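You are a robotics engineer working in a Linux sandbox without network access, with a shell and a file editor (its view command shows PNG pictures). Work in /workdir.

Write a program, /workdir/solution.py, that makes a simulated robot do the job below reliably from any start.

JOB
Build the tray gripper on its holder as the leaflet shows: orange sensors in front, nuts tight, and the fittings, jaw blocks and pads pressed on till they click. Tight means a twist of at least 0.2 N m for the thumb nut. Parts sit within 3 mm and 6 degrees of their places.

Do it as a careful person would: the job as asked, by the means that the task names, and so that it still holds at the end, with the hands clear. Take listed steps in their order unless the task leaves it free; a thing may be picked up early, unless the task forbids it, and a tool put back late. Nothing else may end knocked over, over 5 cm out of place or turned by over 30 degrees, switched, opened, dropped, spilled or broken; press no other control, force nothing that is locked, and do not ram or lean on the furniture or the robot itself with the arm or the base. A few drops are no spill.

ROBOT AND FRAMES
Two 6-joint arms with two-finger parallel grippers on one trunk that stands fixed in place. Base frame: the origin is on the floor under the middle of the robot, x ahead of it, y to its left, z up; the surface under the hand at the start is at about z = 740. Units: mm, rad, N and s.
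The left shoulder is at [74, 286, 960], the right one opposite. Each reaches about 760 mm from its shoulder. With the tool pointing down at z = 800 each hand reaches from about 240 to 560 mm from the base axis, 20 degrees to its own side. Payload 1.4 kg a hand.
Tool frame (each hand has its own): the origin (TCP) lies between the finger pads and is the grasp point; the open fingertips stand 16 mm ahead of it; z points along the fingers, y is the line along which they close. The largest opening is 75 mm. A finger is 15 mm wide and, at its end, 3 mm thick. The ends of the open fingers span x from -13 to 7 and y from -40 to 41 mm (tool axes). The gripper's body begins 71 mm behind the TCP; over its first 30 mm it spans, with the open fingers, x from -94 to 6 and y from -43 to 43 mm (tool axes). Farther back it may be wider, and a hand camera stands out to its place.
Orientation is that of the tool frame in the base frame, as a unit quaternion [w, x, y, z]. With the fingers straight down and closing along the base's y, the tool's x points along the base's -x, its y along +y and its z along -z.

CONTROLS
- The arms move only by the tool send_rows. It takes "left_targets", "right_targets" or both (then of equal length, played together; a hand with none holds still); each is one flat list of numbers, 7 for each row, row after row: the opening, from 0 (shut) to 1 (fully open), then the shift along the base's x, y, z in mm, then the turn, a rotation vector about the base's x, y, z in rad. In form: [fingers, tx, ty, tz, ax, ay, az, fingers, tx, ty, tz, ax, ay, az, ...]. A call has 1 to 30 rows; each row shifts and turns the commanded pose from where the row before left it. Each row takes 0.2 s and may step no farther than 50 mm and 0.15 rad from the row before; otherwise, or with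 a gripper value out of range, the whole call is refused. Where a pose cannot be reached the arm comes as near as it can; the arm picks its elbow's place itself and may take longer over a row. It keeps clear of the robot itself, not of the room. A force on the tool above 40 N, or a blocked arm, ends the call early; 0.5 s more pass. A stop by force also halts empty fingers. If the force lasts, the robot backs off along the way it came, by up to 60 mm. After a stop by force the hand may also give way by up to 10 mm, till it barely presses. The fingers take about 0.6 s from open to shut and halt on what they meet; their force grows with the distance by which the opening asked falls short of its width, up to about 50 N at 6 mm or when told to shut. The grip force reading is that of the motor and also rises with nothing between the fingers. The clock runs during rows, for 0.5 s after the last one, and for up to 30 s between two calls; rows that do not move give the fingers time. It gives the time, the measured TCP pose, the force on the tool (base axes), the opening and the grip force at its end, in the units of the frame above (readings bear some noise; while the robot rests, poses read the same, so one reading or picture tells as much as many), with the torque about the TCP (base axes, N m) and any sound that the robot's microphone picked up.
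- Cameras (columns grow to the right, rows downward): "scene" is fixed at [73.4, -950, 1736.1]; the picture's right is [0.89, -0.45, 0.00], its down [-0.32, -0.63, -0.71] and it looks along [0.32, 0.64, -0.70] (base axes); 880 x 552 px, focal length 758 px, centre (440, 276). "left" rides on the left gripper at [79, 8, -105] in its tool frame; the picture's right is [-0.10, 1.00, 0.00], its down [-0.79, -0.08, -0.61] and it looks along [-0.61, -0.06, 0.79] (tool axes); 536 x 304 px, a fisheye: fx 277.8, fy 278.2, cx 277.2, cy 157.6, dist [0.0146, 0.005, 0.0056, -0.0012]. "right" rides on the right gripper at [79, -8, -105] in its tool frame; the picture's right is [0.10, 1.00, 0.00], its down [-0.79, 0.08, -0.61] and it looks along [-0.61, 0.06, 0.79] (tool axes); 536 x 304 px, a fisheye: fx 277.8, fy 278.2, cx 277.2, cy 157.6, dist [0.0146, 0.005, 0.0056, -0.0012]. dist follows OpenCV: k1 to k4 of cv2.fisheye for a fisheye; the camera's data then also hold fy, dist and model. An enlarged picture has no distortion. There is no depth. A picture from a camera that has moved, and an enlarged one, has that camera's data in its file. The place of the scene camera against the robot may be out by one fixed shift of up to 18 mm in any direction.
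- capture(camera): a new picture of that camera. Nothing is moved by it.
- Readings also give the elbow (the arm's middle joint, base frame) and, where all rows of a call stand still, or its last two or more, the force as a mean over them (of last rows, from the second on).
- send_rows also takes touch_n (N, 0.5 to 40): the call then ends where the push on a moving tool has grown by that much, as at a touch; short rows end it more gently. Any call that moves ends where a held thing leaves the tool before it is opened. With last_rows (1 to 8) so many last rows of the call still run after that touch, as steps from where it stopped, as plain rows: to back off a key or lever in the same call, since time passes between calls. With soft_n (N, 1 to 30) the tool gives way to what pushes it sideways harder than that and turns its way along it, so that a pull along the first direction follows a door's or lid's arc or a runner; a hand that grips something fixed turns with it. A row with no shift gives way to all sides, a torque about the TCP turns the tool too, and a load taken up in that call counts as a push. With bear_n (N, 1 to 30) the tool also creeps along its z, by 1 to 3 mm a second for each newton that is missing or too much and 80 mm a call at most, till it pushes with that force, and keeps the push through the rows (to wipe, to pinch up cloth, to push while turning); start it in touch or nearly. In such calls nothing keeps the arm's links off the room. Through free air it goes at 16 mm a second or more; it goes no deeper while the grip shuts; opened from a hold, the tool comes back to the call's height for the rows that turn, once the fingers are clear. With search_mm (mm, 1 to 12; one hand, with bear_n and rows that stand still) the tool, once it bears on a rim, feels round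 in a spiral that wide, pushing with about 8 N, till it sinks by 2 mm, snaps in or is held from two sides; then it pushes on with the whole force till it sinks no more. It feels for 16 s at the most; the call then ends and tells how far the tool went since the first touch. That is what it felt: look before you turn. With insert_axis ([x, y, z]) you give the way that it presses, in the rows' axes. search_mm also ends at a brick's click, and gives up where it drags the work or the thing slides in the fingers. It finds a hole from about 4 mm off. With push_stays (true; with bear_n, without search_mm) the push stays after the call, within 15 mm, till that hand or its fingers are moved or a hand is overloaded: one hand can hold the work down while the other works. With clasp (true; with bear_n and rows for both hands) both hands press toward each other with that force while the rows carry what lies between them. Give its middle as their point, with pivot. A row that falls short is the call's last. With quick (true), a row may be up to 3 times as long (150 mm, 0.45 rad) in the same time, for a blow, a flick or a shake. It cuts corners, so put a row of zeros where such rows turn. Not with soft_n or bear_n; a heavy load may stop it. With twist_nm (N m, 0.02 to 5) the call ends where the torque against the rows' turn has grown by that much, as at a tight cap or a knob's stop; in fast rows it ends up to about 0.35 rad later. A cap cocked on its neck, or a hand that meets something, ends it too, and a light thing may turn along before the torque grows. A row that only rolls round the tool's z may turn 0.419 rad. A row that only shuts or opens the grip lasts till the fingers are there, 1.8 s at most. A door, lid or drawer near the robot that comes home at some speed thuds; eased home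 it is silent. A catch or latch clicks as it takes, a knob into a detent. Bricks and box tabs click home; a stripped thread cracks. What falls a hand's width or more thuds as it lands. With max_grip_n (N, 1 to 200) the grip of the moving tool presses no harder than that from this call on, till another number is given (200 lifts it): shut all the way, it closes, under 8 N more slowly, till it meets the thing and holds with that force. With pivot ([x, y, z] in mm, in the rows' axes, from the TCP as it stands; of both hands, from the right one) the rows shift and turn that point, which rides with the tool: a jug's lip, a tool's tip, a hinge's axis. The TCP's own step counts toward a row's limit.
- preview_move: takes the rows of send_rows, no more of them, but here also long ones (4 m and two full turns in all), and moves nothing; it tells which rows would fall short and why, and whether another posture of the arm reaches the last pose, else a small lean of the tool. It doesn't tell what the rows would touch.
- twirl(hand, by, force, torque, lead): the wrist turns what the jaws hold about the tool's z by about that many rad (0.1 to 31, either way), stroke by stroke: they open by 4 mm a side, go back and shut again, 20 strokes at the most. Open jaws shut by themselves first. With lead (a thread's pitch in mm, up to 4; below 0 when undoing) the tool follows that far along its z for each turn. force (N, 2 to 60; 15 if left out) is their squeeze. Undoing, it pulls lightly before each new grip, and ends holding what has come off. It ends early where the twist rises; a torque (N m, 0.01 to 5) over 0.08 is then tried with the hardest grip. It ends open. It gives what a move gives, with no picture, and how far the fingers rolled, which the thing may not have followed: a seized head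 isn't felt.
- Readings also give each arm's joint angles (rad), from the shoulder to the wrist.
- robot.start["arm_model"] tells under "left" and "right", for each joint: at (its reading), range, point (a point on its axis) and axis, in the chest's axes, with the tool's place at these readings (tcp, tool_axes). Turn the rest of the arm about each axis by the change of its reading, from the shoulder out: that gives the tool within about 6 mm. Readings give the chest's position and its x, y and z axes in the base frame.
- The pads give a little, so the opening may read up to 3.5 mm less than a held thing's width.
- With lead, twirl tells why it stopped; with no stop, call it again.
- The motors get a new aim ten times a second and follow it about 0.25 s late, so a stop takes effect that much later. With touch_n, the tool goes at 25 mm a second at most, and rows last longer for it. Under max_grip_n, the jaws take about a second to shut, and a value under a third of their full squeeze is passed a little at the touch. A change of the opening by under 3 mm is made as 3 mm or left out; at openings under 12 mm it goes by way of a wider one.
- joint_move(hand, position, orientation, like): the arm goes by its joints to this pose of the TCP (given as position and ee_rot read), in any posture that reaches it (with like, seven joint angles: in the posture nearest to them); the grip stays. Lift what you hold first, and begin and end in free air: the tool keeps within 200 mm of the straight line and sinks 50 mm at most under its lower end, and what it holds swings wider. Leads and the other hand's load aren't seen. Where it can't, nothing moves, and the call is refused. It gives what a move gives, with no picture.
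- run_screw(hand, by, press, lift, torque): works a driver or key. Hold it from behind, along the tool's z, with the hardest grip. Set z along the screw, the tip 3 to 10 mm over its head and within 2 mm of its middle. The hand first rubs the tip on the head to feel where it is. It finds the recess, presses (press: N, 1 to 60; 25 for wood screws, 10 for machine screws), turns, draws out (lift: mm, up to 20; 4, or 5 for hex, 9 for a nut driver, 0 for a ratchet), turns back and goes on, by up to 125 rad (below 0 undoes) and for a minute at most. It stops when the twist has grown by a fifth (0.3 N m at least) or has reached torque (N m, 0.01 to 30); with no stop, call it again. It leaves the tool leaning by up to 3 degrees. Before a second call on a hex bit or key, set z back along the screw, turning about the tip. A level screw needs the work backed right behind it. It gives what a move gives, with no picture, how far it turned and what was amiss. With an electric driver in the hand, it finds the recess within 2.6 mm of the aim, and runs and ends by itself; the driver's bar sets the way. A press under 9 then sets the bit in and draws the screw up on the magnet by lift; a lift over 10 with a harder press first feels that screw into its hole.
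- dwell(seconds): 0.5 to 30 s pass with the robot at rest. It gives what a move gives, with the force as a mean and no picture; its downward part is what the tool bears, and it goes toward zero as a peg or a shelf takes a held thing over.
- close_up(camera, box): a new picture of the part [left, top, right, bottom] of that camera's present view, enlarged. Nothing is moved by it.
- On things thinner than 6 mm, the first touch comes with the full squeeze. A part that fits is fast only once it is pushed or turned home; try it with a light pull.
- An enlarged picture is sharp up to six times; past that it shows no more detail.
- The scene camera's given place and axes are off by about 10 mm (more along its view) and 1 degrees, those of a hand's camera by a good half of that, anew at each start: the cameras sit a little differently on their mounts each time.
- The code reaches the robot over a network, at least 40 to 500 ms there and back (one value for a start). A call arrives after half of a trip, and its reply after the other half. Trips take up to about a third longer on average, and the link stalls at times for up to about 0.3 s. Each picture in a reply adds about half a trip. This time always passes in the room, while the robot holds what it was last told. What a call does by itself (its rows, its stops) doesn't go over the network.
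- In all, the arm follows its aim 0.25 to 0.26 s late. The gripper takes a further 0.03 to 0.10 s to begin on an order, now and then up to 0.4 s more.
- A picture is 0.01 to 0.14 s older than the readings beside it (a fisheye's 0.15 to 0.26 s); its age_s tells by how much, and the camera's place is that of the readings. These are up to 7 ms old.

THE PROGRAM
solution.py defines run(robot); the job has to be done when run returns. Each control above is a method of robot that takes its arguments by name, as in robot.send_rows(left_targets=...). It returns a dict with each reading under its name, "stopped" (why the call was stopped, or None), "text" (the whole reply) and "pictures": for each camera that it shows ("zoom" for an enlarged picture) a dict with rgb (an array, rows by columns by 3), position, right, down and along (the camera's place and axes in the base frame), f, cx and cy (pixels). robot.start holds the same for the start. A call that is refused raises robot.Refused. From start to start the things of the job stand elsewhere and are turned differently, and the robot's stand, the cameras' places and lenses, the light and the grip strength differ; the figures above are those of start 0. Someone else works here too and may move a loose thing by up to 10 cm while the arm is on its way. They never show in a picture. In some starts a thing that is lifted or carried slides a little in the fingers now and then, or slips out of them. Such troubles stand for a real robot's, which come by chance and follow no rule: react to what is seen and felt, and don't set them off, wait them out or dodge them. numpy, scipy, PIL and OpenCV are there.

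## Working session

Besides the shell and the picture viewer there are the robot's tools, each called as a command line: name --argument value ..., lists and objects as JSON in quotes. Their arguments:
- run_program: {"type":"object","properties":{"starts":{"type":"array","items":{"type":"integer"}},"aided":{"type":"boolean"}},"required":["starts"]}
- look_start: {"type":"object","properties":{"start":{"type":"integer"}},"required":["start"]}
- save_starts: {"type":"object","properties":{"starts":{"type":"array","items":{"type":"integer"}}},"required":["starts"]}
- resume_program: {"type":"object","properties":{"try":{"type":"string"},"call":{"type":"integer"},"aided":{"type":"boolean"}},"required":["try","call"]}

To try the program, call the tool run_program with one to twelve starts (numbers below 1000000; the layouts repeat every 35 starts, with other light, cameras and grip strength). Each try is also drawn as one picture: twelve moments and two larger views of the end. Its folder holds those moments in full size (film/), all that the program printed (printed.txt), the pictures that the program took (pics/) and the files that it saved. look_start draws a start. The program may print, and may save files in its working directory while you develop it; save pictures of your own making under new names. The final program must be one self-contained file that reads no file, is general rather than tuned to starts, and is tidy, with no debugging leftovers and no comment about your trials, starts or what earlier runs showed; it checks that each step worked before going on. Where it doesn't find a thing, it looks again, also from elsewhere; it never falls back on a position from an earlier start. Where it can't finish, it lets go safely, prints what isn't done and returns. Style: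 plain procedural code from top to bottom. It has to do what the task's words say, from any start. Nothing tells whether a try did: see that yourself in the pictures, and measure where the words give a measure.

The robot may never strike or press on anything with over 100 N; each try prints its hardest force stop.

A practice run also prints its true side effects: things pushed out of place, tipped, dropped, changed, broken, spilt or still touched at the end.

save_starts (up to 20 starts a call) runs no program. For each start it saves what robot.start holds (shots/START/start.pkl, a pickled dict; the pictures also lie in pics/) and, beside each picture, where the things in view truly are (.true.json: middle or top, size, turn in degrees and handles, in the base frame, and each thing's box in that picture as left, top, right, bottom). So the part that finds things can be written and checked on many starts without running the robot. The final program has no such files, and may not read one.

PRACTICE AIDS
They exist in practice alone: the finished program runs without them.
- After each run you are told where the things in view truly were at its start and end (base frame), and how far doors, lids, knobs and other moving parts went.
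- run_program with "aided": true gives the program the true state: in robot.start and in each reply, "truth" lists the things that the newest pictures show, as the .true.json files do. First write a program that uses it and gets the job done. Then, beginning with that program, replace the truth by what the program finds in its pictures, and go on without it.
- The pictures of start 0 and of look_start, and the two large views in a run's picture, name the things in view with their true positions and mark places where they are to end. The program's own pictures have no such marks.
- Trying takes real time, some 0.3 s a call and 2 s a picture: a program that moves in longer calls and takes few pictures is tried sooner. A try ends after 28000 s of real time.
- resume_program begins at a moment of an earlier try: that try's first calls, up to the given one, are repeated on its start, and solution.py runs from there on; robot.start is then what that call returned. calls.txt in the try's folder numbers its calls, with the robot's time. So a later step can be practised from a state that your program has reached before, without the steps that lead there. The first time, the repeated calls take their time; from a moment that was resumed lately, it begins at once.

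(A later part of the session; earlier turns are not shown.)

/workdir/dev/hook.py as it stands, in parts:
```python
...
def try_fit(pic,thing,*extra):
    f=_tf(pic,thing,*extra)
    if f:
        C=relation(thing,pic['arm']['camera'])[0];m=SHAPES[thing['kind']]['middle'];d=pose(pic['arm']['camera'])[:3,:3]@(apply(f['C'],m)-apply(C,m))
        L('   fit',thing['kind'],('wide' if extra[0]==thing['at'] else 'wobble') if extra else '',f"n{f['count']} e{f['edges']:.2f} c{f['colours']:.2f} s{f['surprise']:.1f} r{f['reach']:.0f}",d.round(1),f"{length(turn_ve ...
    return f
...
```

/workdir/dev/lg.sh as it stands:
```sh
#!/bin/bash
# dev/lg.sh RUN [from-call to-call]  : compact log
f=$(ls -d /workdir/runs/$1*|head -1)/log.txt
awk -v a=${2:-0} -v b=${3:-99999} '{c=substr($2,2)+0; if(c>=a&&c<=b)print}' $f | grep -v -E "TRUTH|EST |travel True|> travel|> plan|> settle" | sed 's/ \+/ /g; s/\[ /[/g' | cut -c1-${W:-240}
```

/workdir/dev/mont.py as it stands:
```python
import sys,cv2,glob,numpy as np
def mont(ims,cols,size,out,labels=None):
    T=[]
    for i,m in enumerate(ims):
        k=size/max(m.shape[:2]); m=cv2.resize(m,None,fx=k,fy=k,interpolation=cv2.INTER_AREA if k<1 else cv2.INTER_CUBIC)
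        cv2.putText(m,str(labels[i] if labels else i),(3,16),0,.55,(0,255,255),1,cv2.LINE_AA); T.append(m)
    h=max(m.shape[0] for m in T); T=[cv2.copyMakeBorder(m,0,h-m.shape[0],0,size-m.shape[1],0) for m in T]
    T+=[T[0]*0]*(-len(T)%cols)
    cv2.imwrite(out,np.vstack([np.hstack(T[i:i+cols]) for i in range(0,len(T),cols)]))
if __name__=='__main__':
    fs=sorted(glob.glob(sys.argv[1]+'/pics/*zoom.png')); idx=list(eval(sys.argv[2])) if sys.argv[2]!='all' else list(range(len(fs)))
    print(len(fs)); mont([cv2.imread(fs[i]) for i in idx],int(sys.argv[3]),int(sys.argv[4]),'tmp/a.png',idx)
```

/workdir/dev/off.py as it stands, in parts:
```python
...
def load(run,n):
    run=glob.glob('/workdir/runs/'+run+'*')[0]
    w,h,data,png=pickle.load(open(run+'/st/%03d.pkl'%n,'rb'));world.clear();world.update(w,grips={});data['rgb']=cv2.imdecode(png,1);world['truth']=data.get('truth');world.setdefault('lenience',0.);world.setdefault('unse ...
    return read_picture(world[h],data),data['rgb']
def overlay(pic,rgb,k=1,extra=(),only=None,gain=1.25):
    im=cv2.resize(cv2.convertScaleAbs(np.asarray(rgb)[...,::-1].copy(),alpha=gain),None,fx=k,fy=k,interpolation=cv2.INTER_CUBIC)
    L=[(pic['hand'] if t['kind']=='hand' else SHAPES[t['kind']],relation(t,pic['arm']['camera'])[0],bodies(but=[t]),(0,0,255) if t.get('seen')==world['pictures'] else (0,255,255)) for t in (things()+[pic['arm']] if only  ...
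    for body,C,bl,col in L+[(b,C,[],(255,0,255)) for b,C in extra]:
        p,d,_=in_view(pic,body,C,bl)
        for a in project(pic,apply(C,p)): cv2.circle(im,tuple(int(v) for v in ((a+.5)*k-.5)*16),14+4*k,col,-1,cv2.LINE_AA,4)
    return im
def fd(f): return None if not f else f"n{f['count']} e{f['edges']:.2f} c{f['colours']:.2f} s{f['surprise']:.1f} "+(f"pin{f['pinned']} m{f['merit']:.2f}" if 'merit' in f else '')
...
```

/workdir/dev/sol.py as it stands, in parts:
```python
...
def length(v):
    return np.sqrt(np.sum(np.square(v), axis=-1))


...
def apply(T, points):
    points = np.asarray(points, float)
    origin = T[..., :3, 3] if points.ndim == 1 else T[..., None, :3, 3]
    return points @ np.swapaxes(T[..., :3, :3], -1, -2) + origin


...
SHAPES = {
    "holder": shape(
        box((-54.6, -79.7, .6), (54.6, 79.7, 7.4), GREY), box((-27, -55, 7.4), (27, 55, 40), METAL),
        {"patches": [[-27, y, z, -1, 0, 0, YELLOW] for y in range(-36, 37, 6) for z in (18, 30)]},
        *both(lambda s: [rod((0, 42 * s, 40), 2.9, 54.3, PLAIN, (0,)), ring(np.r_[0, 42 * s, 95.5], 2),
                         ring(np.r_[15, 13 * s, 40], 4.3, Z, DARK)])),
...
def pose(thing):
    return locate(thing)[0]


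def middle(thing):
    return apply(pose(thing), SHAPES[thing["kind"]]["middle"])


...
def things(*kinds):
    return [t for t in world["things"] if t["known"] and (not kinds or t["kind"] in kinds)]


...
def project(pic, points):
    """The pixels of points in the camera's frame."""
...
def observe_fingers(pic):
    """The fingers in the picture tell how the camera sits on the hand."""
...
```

View /workdir/tmp/a.png

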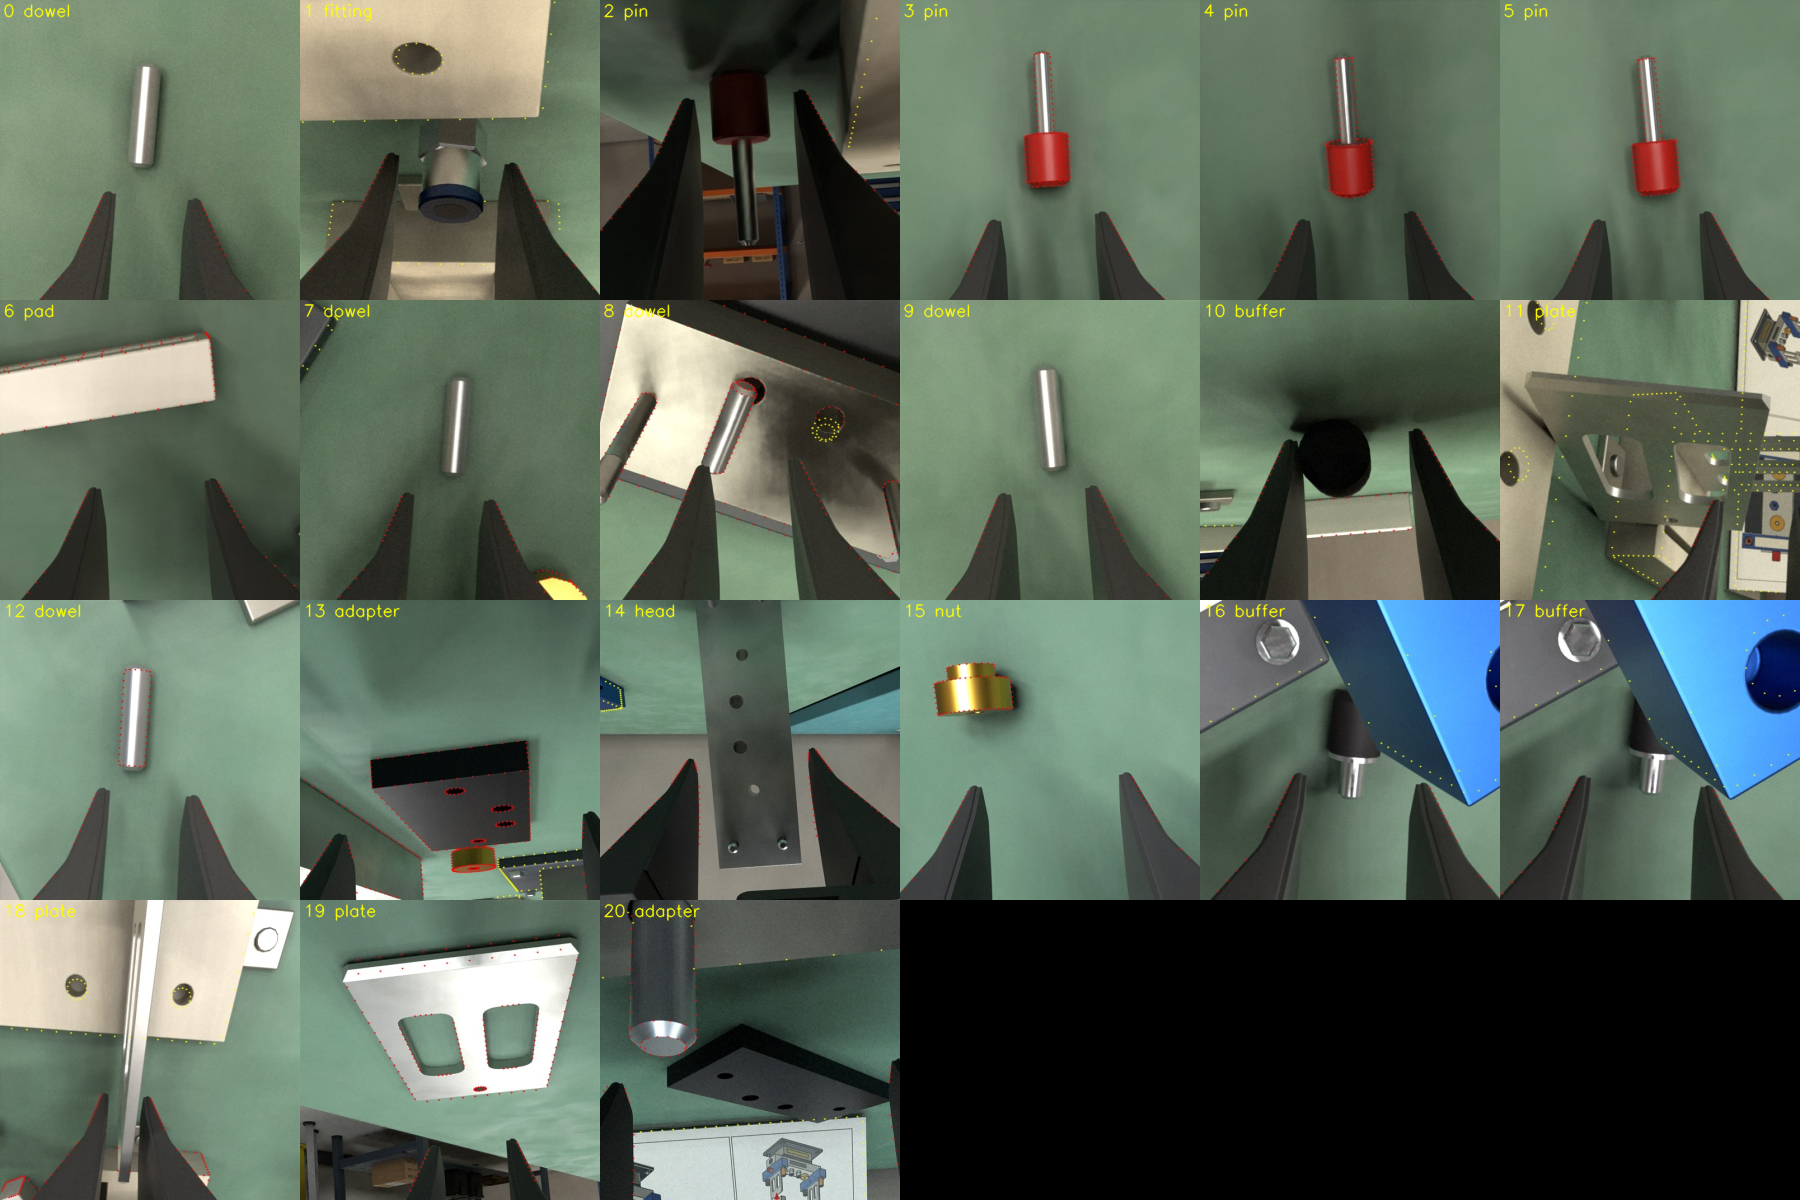

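```bash
cd /workdir/dev; cat > t1.py <<'EOF'
from off import *
ims=[]
for run,n,k in(('022_start10',67,'dowel'),('022_start12',64,'dowel'),('022_start12',75,'dowel'),('022_start14',52,'dowel'),('022_start10',366,'pin')):
    pic,rgb=load(run,n);observe_fingers(pic);t=min([t for t in things(k) if not t['done']],key=lambda t:length(middle(t)-pose(pic['arm'])[:3,3]))
    f=try_fit(pic,t);c=project(pic,apply(f['C'],SHAPES[k]['middle'])).astype(int);print(fd(f),f['scale'],pic['noise'])
    crop=lambda im,k:im[k*(c[1]-140):k*(c[1]+140),k*(c[0]-50):k*(c[0]+50)] if c[1]>140 else im[:k*280,k*(c[0]-50):k*(c[0]+50)]
    e=cv2.resize((pic['edges'][0].max(2)*255).astype(np.uint8),None,fx=3,fy=3)[...,None].repeat(3,2)
    ims.append(np.hstack([crop(overlay(pic,rgb,3,[(SHAPES[k],f['C'])],[]),3),crop(e,3)]))
cv2.imwrite('/workdir/tmp/a.png',cv2.resize(np.hstack(ims),None,fx=.66,fy=.66,interpolation=cv2.INTER_AREA))
EOF
python3 t1.py
```

```text
n42 e0.62 c1.00 s1.2  0.17778108493010888 1.3329280614852905
n42 e0.45 c1.00 s3.5  0.18673824062898225 1.4498507976531982
n42 e0.38 c1.00 s3.3  0.17340318476570482 0.9644805192947388
n42 e0.40 c1.00 s2.0  0.17472364557828585 0.7748438119888306
n91 e0.55 c0.71 s2.6  0.17555257296832413 0.618133544921875
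```

View /workdir/tmp/a.png

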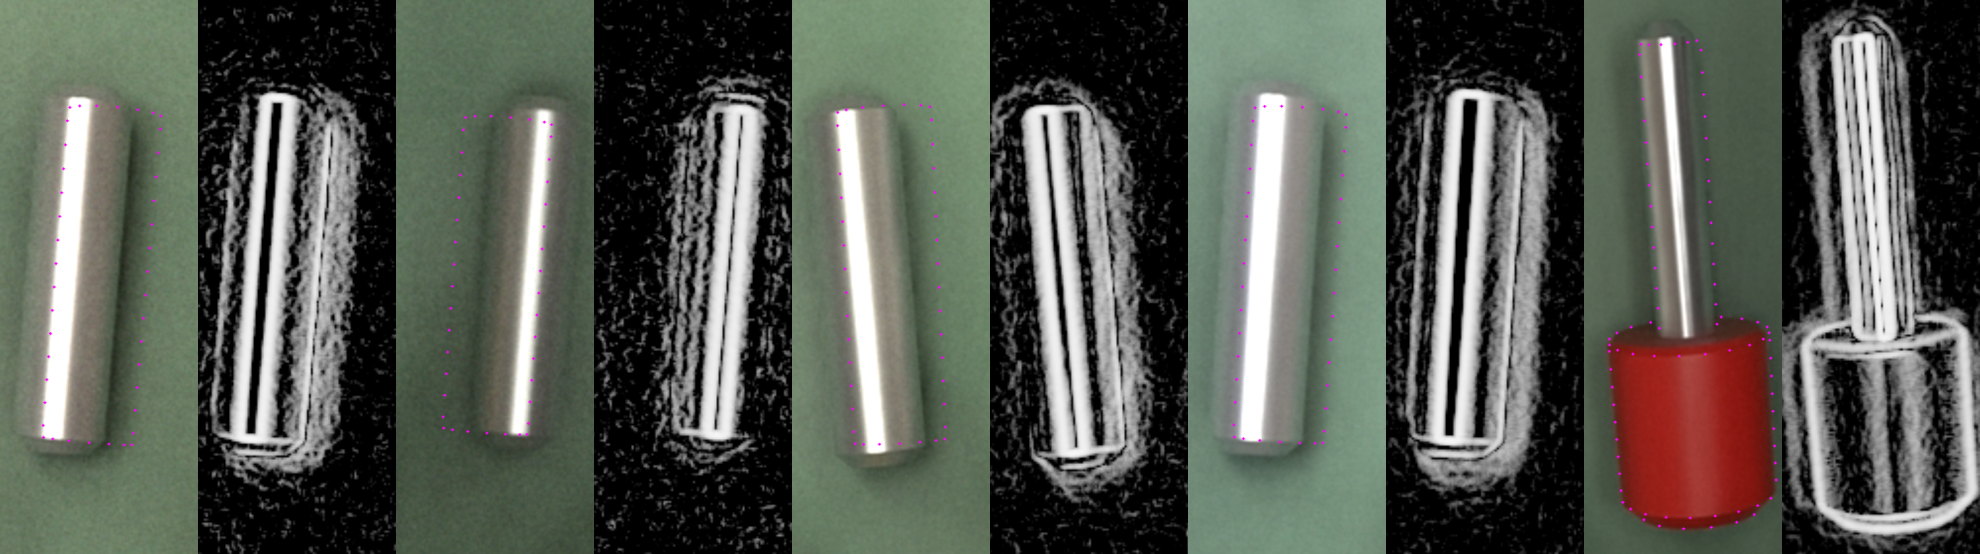

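```bash
cd /workdir; W=150 dev/lg.sh 022_start12 79 79 | head -12; grep -h -B6 "< look_at_seat True" runs/02[0-2]*/log.txt runs/019*/log.txt | grep -E "fit (dowel|buffer|sensor|pin|plate|pad|nut|fitting|jaw)|look_at_seat" | awk '/look_at_seat/{print last; next} {last=$0}' | awk '{k=$4; for(i=5;i<=NF;i++){if($i~/^n[0-9]/)n=$i; if($i~/^e[01]/)e=$i}; a[k]=a[k]" "substr(e,3)"/"substr(n,2)} END{for(k in a)print k":"substr(a[k],1,420)}'; echo; W=170 dev/lg.sh 022_start10 1145 1306 | grep -E "next_leg tuple|settle|find_fallen True|forget p|take |DROP|< set_down|< install|bring|check_load F|find_mouth|slide_in" | grep -v "> " | head -30
```

```text
 257.3 c79 PIC 48 r zoom f1620
 257.3 c79 fit holder n78 e0.86 c1.00 s3.0 r11 [-1.3 0.8 0.7] 0.3deg
 257.4 c79 fit dowel n14 e0.86 c1.00 s5.0 r3 [-0.1 0.3 -0.9] 0.3deg
 257.4 c79 fit dowel n46 e0.28 c1.00 s5.6 r5 [0.2 -0.9 0.4] 1.8deg
 257.4 c79 fit dowel wide n32 e0.75 c1.00 s15.1 r25 [-1.7 0.3 -14.7] 2.7deg
 257.4 c79 fit dowel wide n32 e0.69 c1.00 s7.4 r34 [-1.2 0.3 -15.2] 2.6deg
 257.4 c79 < look_at_seat True [-0.7 0.1 -14.5] yaw0.0 tilt3.6
 257.4 c79 < find_on_seat True [-0.7 0.1 -14.5] yaw0.0 tilt3.6
 257.4 c79 < install True 
 257.4 c79 > make_fast dowel dowel
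 257.4 c79 < make_fast True 
 257.4 c79 < fit_part True 
: /
pad: .81/70 .81/70 .96/70 .96/70 .81/70 .81/70 .84/70 .84/70 .87/70 .94/70 .94/70 .83/64 .83/64 .77/39 .77/39 .90/70 .90/70 .86/70 .86/70 .86/70 .91/70
buffer: .92/59 .92/59 .97/62 .90/62 .95/61 .92/62 .98/61 .90/62 .84/62 .84/62 .98/45 .00/45 .00/45 .89/62 .93/45 .93/45 .92/59 .87/62 .87/62 .93/59 .89/62 .89/62 .93/59
fitting: .95/58 .93/58 .95/58 .98/58 .95/55 .93/57 .93/57 .89/55 .91/55 .90/40 .92/59 .96/48 .92/59 .93/58 .98/51 .97/59 .90/58 .88/59 .88/59
nut: .97/65 .94/94 .94/94 .99/90 .99/90 .89/95 .89/95 .95/95 .95/95 .92/95 .92/95 .97/94 .99/94 .99/94 .96/94 .96/94 .96/96 .96/96 .95/96 .95/96 .94/94 .94/94 .88/96 .97/94 .97/94 .90/94 .90/94 .92/100 .92/100 .95/100 .95/100 .93/100 .93/100 .84/99 .84/99 .86/103 .86/103 .94/90 .92/90 .92/90 .88/94 .88/94 .89/94 .89/94 .87/94 .99/94 .89/94 .89/94 .88/94 .88/94 .92/90 .92/90 .98/94 .98/94 .90/94 .92/53 .92/53 .99/86 .99/8
dowel: .68/31 .68/31 .98/46 .94/36 .91/46 .91/46 .89/44 .89/44 .76/46 .76/46 .93/43 .78/36 .91/46 .91/46 .93/46 .69/36 .98/46 .98/46 .92/25 .94/36 .95/19 .95/19 .98/46 .97/36 .97/36 .96/46 .92/36 .87/46 .93/27 .93/27 .92/25 .78/46 .94/36 .69/32 .69/32 .69/32 .88/25 .00/25 .98/43 .98/43 .00/46 .91/46 .94/34 .87/46 .87/46 .91/46 .97/36 .97/36
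plate: .00/42 .00/42 .97/38 .97/40 .95/40 .84/38 .75/97 .79/29 .79/29 .85/40 .76/100 .00/14 .78/100 .77/100 .93/40 .93/40 .86/36 .88/42 .88/42 .76/38
jaw: .76/136 .76/136 .98/49 .98/49 .00/27 .00/27 .85/136 .85/136 .90/40 .76/129 .75/166 .85/136 .76/136 .81/136 .71/136 .76/160 .76/160 .00/40 .97/40 .83/158 .83/158 .00/41 .00/41 .75/136 .74/146 .74/146 .75/136 .75/136 .68/136 .97/32 .97/32 .00/24 .00/24 .97/39 .79/136 .79/136
pin: .93/61 .81/54 .97/31 .82/34 .89/45 .89/45 .89/18 .94/47 .90/60 .90/60 .83/60 .58/26 .93/59 .92/12 .90/60 .92/13 .92/13 .96/45 .92/60 .92/60
sensor: .88/84 .92/84 .88/83 .92/85 .96/83 .81/85 .88/84 .89/84 .86/85 .89/83 .87/84 .77/70 .77/70 .80/84 .82/85 .88/84 .88/84 .89/85 .93/84 .93/84 .87/84

3360.3 c1150 WILL DROP after 152 of 410
3363.3 c1152 < take True 
3367.9 c1154 < bring None 
3367.9 c1154 < install False 
3373.8 c1157 < settle None [528.9 -347.4 747.9] yaw-154.6 tilt90.1 mid [524.9 -339. 747.9] n90 e0.73 c1.00 sc0.26
3375.3 c1157 < next_leg tuple [525. -339. 748.] cost23.3 right w18.6 sl0 sk-0 t36s0>t-54s0 [393.4 -459.9 777. ] yaw-60.0 tilt90.0
3388.0 c1166 < take True 
3404.1 c1173 < set_down True 
3404.2 c1173 < next_leg tuple [400. -468. 777.] cost7.3 right w16.0 sl0 sk-0 t-18s0>t72s0 final
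3417.2 c1182 < take True 
3427.6 c1185 < bring [0. 0. 0.] yaw0.0 tilt0.0 
3563.1 c1219 < find_mouth False 
3608.1 c1225 < slide_in True 
3683.0 c1248 < install False 
3710.3 c1251 < find_fallen True [615.4 -25.7 748. ] yaw6.4 tilt90.5 mid [616.5 -34.9 747.9] on None
3713.3 c1251 < next_leg tuple [616. -35. 748.] cost24.9 right w18.6 sl1 sk30 t45s0>t-45s0 [315.1 -84. 777. ] yaw-140.0 tilt90.0
3734.6 c1261 < take True 
3752.9 c1264 < check_load False 
3758.8 c1268 < set_down True 
3758.9 c1268 < next_leg tuple [308. -90. 777.] cost8.0 left w16.0 sl0 sk-0 t-9s0>t81s5 final
3776.9 c1272 < find_fallen True [314.2 -63. 749.4] yaw134.6 tilt89.2 mid [307.6 -69.5 749.5] on None
3776.9 c1272 < take False 
3779.4 c1272 < next_leg tuple [308. -70. 749.] cost31.4 right w18.6 sl0 sk-0 t9s1>t9s0 [317.2 70.4 748. ] yaw80.0 tilt90.0
3808.6 c1282 < take True 
3821.5 c1288 < set_down True 
3823.3 c1288 < next_leg tuple [308. 71. 748.] cost22.4 left w18.6 sl0 sk-0 t36s0>t-54s0 [335.3 230.8 777. ] yaw20.0 tilt90.0
3839.4 c1298 < take True 
3861.3 c1306 < set_down True 
3861.5 c1306 < next_leg tuple [345. 234. 777.] cost6.5 left w16.0 sl0 sk-0 t-27s0>t63s5 final
3861.6 c1306 < next_leg tuple [657. -206. 749.] cost3.7 right w16.0 sl0 sk-0 t36s0>t36s1 final
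```

```bash
cd /workdir; wc -l src/*.py; cat src/10_frames.py src/20_shapes.py
```

```text
   105 src/10_frames.py
   208 src/20_shapes.py
   108 src/25_parts.py
    59 src/30_arm.py
   169 src/40_filter.py
   499 src/50_vision.py
   130 src/55_fallen.py
   373 src/60_plan.py
   271 src/70_motion.py
   403 src/80_work.py
    94 src/90_run.py
  2419 total
"""Builds the tray gripper on its holder, in the order of the leaflet.

The hand cameras find every thing by fitting its shape to the edges and colours of a picture.
One Kalman filter holds the places of all things and the errors of both arms and cameras.
A planner picks the arm and the grip for each part, and sets the part down to take it anew
where no single grip serves. Units are mm, rad, N and s; frames are 4 x 4 matrices.
"""
import cv2
import numpy as np
from scipy.spatial import ConvexHull
from scipy.spatial.transform import Rotation

TABLE = 740.0
HANDS = ("left", "right")
X, Y, Z = np.eye(3)
DEG = np.pi / 180

world = {}  # all that is known at present; filled by begin()


# ---------------------------------------------------------------------------------- frames

def length(v):
    return np.sqrt(np.sum(np.square(v), axis=-1))


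def unit(v):
    return v / (length(v)[..., None] + 1e-12)


def turn(v):
    """The rotation matrices of rotation vectors."""
    v = np.asarray(v, float)
    return cv2.Rodrigues(v)[0] if v.ndim == 1 else Rotation.from_rotvec(v).as_matrix()


def turn_vector(R):
    return Rotation.from_matrix(R).as_rotvec()


def frame(R=np.eye(3), p=(0, 0, 0)):
    R, p = np.asarray(R, float), np.asarray(p, float)
    T = np.zeros(np.broadcast_shapes(R.shape[:-2], p.shape[:-1]) + (4, 4))
    T[..., :3, :3], T[..., :3, 3], T[..., 3, 3] = R, p, 1
    return T


def shift(p):
    return frame(p=p)


def about(axis, angle):
    return frame(turn(np.multiply.outer(angle, axis)))


def inverse(T):
    R = np.swapaxes(T[..., :3, :3], -1, -2)
    return frame(R, -(R @ T[..., :3, 3:])[..., 0])


def apply(T, points):
    points = np.asarray(points, float)
    origin = T[..., :3, 3] if points.ndim == 1 else T[..., None, :3, 3]
    return points @ np.swapaxes(T[..., :3, :3], -1, -2) + origin


def twist(x):
    """The frame of a small shift and turn, given as six numbers."""
    return frame(turn(x[..., 3:]), x[..., :3])


def untwist(T):
    return np.concatenate([T[..., :3, 3], turn_vector(T[..., :3, :3])], axis=-1)


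def adjoint(T):
    """Carries twists from the frame T to the frame that T is given in."""
    R, A = T[:3, :3], np.zeros((6, 6))
    A[:3, :3], A[3:, 3:], A[:3, 3:] = R, R, np.cross(T[:3, 3], R.T).T
    return A


def spread(point, along, around):
    """The covariance of a frame that may shift, and turn (in degrees) about one of its points."""
    A = adjoint(shift(point))
    sigma = np.r_[np.broadcast_to(along, 3), np.broadcast_to(around, 3) * DEG]
    return A @ np.diag(sigma ** 2) @ A.T


def between(start, end, count):
    """That many frames on the straight way from start to end."""
    shares = np.arange(1., count + 1)[:, None] / count
    spin = turn_vector(end[:3, :3] @ start[:3, :3].T)
    return frame(turn(shares * spin) @ start[:3, :3], start[:3, 3] + shares * (end[:3, 3] - start[:3, 3]))


def angle_between(T, U):
    return length(turn_vector(np.swapaxes(T[..., :3, :3], -1, -2) @ U[..., :3, :3]))


def square_frame(R, p):
    u, _, vt = np.linalg.svd(R)
    return frame(u @ vt, p)


# ---------------------------------------------------------------------------------- shapes
# A piece of a shape has convex solids (corner points), edges (point, direction and the normals
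# of the two faces), rods (foot, top and radius; their outline depends on the view) and patches
# (point, normal and colour). Bare metal mirrors the table, so it has a colour only on top.

GREEN, GREY, DARK, LIGHT, BLUE, YELLOW, ORANGE, RED, METAL, PLAIN = range(10)


def solid(corners):
    return {"solids": [np.array(corners, float)]}


def edge(a, b, normal, other=None):
    a, b = np.array(a, float), np.array(b, float)
    count = int(max(2, min(length(b - a) / 1.5, 10), length(b - a) / 7))
    faces = [*unit(b - a), *normal, *(normal if other is None else other)]
    return {"edges": [[*(a + (b - a) * (i + .5) / count), *faces] for i in range(count)]}


def ring(centre, radius, normal=Z, colour=None, rim=False):
    """A circle on a face: a hole, a disc, or with rim the end of a rod."""
    u = unit(np.cross(normal, Y if abs(normal[0]) > .9 else X))
    angles = (np.arange(20 if radius > 6 else 14) + .5) * 2 * np.pi / (20 if radius > 6 else 14)
    outs = np.outer(np.cos(angles), u) + np.outer(np.sin(angles), np.cross(normal, u))
    edges = [[*(centre + radius * o), *np.cross(normal, o), *normal, *(o if rim else normal)] for o in outs]
    patches = [[*(centre + .45 * radius * o), *normal, colour] for o in outs[::4] if colour is not None]
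    return {"edges": edges, "patches": patches, "discs": [[*centre, radius]] if not rim else []}


def box(low, high, colour=PLAIN, edges=True):
    ends, piece = np.array([low, high], float), {"edges": [], "patches": []}
    size = ends[1] - ends[0]
    gap = max(3, np.sqrt(size @ np.roll(size, 1) / 70))
    for a in range(3):
        b, c = (a + 1) % 3, (a + 2) % 3
        grid = [ends[0, k] + size[k] * (np.arange(n) + .5) / n for k in (b, c) for n in [max(1, round(size[k] / gap))]]
        for i in (0, 1):
            normal = np.eye(3)[a] * (2 * i - 1)
            piece["patches"] += [[*np.roll([ends[i, a], u, v], a), *normal, colour] for u in grid[0] for v in grid[1]]
            for j in (0, 1) if edges else ():
                p, q = (np.roll([ends[i, a], ends[j, b], ends[k, c]], a) for k in (0, 1))
                piece["edges"] += edge(p, q, normal, np.eye(3)[b] * (2 * j - 1))["edges"]
    return {**piece, **solid([[x, y, z] for x in ends[:, 0] for y in ends[:, 1] for z in ends[:, 2]])}


def rod(foot, radius, height, colour, rims=(0, 1), sides=16):
    """An upright cylinder; with six sides a hexagon, which shows no outline."""
    foot = np.array(foot, float)
    outs = about(Z, np.arange(sides) * 2 * np.pi / sides)[:, :3, 0]
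    levels = max(1, round(height / 4))
    piece = solid([foot + radius * o + h * Z for o in outs for h in (0, height)])
    piece["patches"] = [[*(foot + radius * o + (i + .5) / levels * height * Z), *o, colour]
                        for o in outs[::2 if sides > 12 else 1] for i in range(levels)]
    piece["edges"] = [e for i in rims for e in ring(foot + i * height * Z, radius, (2 * i - 1) * Z, rim=True)["edges"]]
    piece["rods"] = [[*foot, *(foot + height * Z), radius]] if sides > 6 and height > 2 else []
    return piece


def stem(radius, height, tip=1.2):
    """A bare pin with a chamfered tip at the origin."""
    return [rod((0, 0, tip), radius, height - tip, METAL, (0,)), rod((0, 0, 0), radius - 1.2, tip, PLAIN, (), 6)]


def face(centre, inner, outer, normal, colour):
    """Colour patches on a flat ring."""
    outs = about(Z, np.arange(8) * np.pi / 4)[:, :3, 0]
    return {"patches": [[*(centre + (inner + (outer - inner) * k) * o), *normal, colour] for o in outs for k in (.3, .7)]}


def moved(piece, T):
    R, out = T[:3, :3], {"solids": [apply(T, corners) for corners in piece.get("solids", [])]}
    for key, places, directions in (("edges", [0], [3, 6, 9]), ("patches", [0], [3]), ("rods", [0, 3], []), ("discs", [0], [])):
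        rows = np.array(piece.get(key, []), float)
        for i in places + directions if len(rows) else []:
            rows[:, i:i + 3] = rows[:, i:i + 3] @ R.T + (T[:3, 3] if i in places else 0)
        out[key] = list(rows)
    return out


def planes_of(corners):
    planes = ConvexHull(corners).equations
    return planes[np.unique(planes.round(3) + 0., axis=0, return_index=True)[1]]


def shape(*pieces):
    """Joins pieces to one shape, ready for use."""
    out = {"solids": [s for piece in pieces for s in piece.get("solids", [])]}
    for key, width in (("edges", 12), ("patches", 7), ("rods", 7), ("discs", 4)):
        out[key] = np.array([row for piece in pieces for row in piece.get(key, [])], float).reshape(-1, width)
    out["planes"] = [planes_of(corners) for corners in out["solids"]]
    points, keep = out["patches"][:, :3], np.ones(len(out["patches"]), bool)
    for disc in out["discs"]:
        distance = length(points - disc[:3])
        keep &= (distance > disc[3] + .5) | np.isclose(distance, .45 * disc[3])
    for planes in out["planes"]:
        keep &= depth_outside(planes, points + .5 * out["patches"][:, 3:6]) > 0
    out["patches"] = out["patches"][keep]
    out["corners"], out["boxes"] = np.vstack(out["solids"]), [(c.min(0), c.max(0)) for c in out["solids"]]
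    out["low"], out["high"] = out["corners"].min(0), out["corners"].max(0)
    out["middle"], out["radius"] = (out["low"] + out["high"]) / 2, length(out["high"] - out["low"]) / 2
    return out


def depth_outside(planes, points):
    return (points @ planes[:, :3].T + planes[:, 3]).max(-1)


def both(make):
    return [piece for side in (-1, 1) for piece in make(side)]


def tabs(axis, reach):
    """The two low tabs by which a fixture is screwed to the table."""
    ends = np.array([[reach, -13, 0], [reach + 23, 13, 6]])[:, [axis, 1 - axis, 2]]
    return [moved(box(*ends, edges=False), about(Z, angle)) for angle in (0, np.pi)]


def plate_shape():
    """A plate with two windows, which leave three bars between its ends."""
    outline = [(-30, 0), (30, 0), (32, 2), (32, 108), (30, 110), (-30, 110), (-32, 108), (-32, 2)]
    pieces = [box((left, -2, low), (right, 2, high), METAL, edges=False) for left, right, low, high in (
        (-32, 32, 0, 32), (-32, 32, 84.4, 110), (-32, -23.2, 31, 85.4), (-4.95, 4.95, 31, 85.4), (23.2, 32, 31, 85.4))]
    for side in (-1, 1):
        y, normal = 2 * side, side * Y
        pieces.append(ring(np.r_[0, y, 10], 2.75, normal))
        for (a, b), (c, d), other in zip(outline[::2], outline[1::2], (-Z, X, Z, -X)):
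            pieces.append(edge((a, y, b), (c, y, d), normal, other))
        for s in (-1, 1):
            pieces += [edge((s * x, y, 38), (s * x, y, 79), normal) for x in (4.95, 23.2)]
            pieces += [edge((s * 10.5, y, z), (s * 17.5, y, z), normal) for z in (32.1, 84.3)]
    return shape(*pieces)


def nut_shape():
    corners = about(Z, (np.arange(12) + .5) * np.pi / 6)[:, :3, 0] * 13
    pieces = [solid([c + z * Z for c in corners for z in (4.9, 15)]), rod((0, 0, 0), 8, 4.9, YELLOW, (0,)),
              ring(15 * Z, 3.3), ring(0 * Z, 3.3, -Z), face(15 * Z, 4, 12.5, Z, YELLOW), face(4.9 * Z, 8, 12.5, -Z, YELLOW),
              {"rods": [[0, 0, 4.9, 0, 0, 15, 12.85]]}]
    for a, b in zip(corners, np.roll(corners, 1, axis=0)):
        out = unit(a + b)
        pieces += [edge(a + z * Z, b + z * Z, normal, out) for z, normal in ((4.9, -Z), (15, Z))]
        pieces.append({"patches": [[*((a + b) / 2 + 10 * Z), *out, YELLOW]]})
    return shape(*pieces)


SHAPES = {
    "holder": shape(
        box((-54.6, -79.7, .6), (54.6, 79.7, 7.4), GREY), box((-27, -55, 7.4), (27, 55, 40), METAL),
        {"patches": [[-27, y, z, -1, 0, 0, YELLOW] for y in range(-36, 37, 6) for z in (18, 30)]},
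        *both(lambda s: [rod((0, 42 * s, 40), 2.9, 54.3, PLAIN, (0,)), ring(np.r_[0, 42 * s, 95.5], 2),
                         ring(np.r_[15, 13 * s, 40], 4.3, Z, DARK)])),
    "rack": shape(box((-44, -96, 0), (44, 96, 18), LIGHT), *tabs(1, 96),
                  *both(lambda s: [ring(np.r_[24 * s, y, 18], 4.4) for y in (-72, -24, 24, 72)])),
    "stand": shape(box((-43, -41, 0), (43, 41, 24), LIGHT), *tabs(0, 43)),
    "block": shape(box((-11, -30, 0), (11, 30, 34), LIGHT), *tabs(0, 11)),
    "leaflet": shape(
        solid([(x, y, z) for y in (-210, 210) for x, z in ((0, 0), (0, 5), (149, 262), (260, 0))]),
        edge((0, -210, 5), (0, 210, 5), (-.87, 0, .5)),
        *both(lambda s: [edge((0, 210 * s, 5), (58, 210 * s, 105), (-.87, 0, .5))]),
        {"patches": [[.577 * z - 4, y, z, -.87, 0, .5, LIGHT] for y in range(-195, 196, 26) for z in (11, 40)]
         + [[-10, y, 0, *Z, GREEN] for y in range(-195, 196, 18)]
         + [[x, y, 0, *Z, GREEN] for y in (-224, 224) for x in range(0, 30, 6)]}),
    "dowel": shape(rod((0, 0, 1.35), 4, 27.9, METAL), rod((0, 0, 0), 2.7, 30.6, PLAIN, (), 6),
                   ring(30.6 * Z, 2.7, Z, METAL), ring(0 * Z, 2.7, -Z, METAL)),
    "adapter": shape(box((-26, -55, 0), (26, 55, 10), DARK),
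                     *both(lambda s: [ring(np.r_[x, y * s, z], r, normal) for x, y, r in ((0, 42, 3.44), (15, 13, 4.3))
                                      for z, normal in ((10, Z), (0, -Z))])),
    "head": shape(box((-26, -90, 0), (26, 90, 32), METAL),
                  *both(lambda s: [ring(np.r_[0, 42 * s, 32], 3.35, Z, DARK), ring(np.r_[-6, 14 * s, 32], 4.12),
                                   ring(np.r_[0, 42 * s, 0], 3.35, -Z, DARK), ring(np.r_[15, 13 * s, 0], 4.3, -Z)]),
                  *both(lambda s: both(lambda t: [rod((15 * t, 75 * s, 32), 2.9, 8, PLAIN, (0,), 8),
                                                  ring(np.r_[15 * t, 75 * s, 41], 1.85)]))),
    "nut": nut_shape(),
    "fitting": shape(*stem(4, 12), rod((0, 0, 12), 8.5, 9, PLAIN, (), 6),
                     rod((0, 0, 21), 6.9, 10.2, METAL, ()), rod((0, 0, 31.2), 7.45, 2.6, BLUE),
                     ring(34.3 * Z, 3.9, Z, DARK), face(34.3 * Z, 4.2, 7, Z, BLUE)),
    "jaw": shape(box((-58, -12, 0), (58, 12, 32), BLUE),
                 *both(lambda s: [ring(np.r_[47 * s, 0, 32], 4.35), ring(np.r_[0, 12 * s, 22], 2.75, s * Y),
                                  ring(np.r_[15 * s, 0, 0], 3.2, -Z),
                                  edge((-32.6, 2.53 * s, 32), (32.6, 2.53 * s, 32), Z),
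                                  edge((32.6 * s, -2.5, 32), (32.6 * s, 2.5, 32), Z)])),
    "buffer": shape(*stem(4, 13), rod((0, 0, 13), 8, 1.5, PLAIN, ()), rod((0, 0, 14.5), 8, 16, DARK),
                    rod((0, 0, 30.5), 5.5, 2.5, DARK, (1,), 6), face(33 * Z, 0, 5.5, Z, DARK)),
    "sensor": shape(*stem(4, 13), rod((0, 0, 13), 8.1, 4, PLAIN, (), 6),
                    rod((0, 0, 17), 6.4, 29.2, ORANGE), ring(47.1 * Z, 5.3), ring(47.3 * Z, 3.96, Z, DARK)),
    "plate": plate_shape(),
    "pin": shape(*stem(2.5, 25.4, 1.6), rod((0, 0, 25.4), 7, 14.1, RED), rod((0, 0, 39.5), 5.5, 1.5, RED, (1,), 6),
                 face(41 * Z, 0, 5.5, Z, RED), face(25 * Z, 3, 7, -Z, RED)),
    "pad": shape(box((-37, -8, 0), (37, 8, 18.6), LIGHT), *both(lambda s: [edge((-32, 2.3 * s, 0), (32, 2.3 * s, 0), -Z)])),
}
SHELF = shape(box((-120, -430, 700), (178, 430, 865)))

# A finger, level by level: z, the x of its back edge and its thickness. Its front is at x = 6.
FINGER = np.array([(16, -6, 2.4), (13, -10, 2.8), (-15, -32, 8.6), (-36, -57, 17), (-48, -97, 21.5), (-64, -97, 23.5)])


def hand_shape(gap):
    """The gripper in the tool frame, with the finger edges that its own camera sees."""
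    pieces = [box((-98, -46, -88), (7, 46, -63), edges=False), rod((-44, 0, -200), 32, 112, PLAIN, ())]
    for side in (-1, 1):
        corners = np.array([[[x, side * (gap / 2 + y), z] for x in (back, 6) for y in (0, thick)] for z, back, thick in FINGER])
        pieces += [solid(corners[i:j].reshape(-1, 3)) for i, j in ((0, 3), (2, 4), (3, 6))]
        lines = [((6, 2.74, 13), (6, 6.3, -8)), ((6, 8.6, -16), (6, 20.5, -45))]
        lines += [((-3, 0, 16), (3, 0, 16)), ((-10, 0, 13), (-31, 0, -15))] if gap > 40 else []
        pieces += [edge(*((x, side * (gap / 2 + y), z) for x, y, z in line), (.7, 0, -.7)) for line in lines]
    return shape(*pieces)
```

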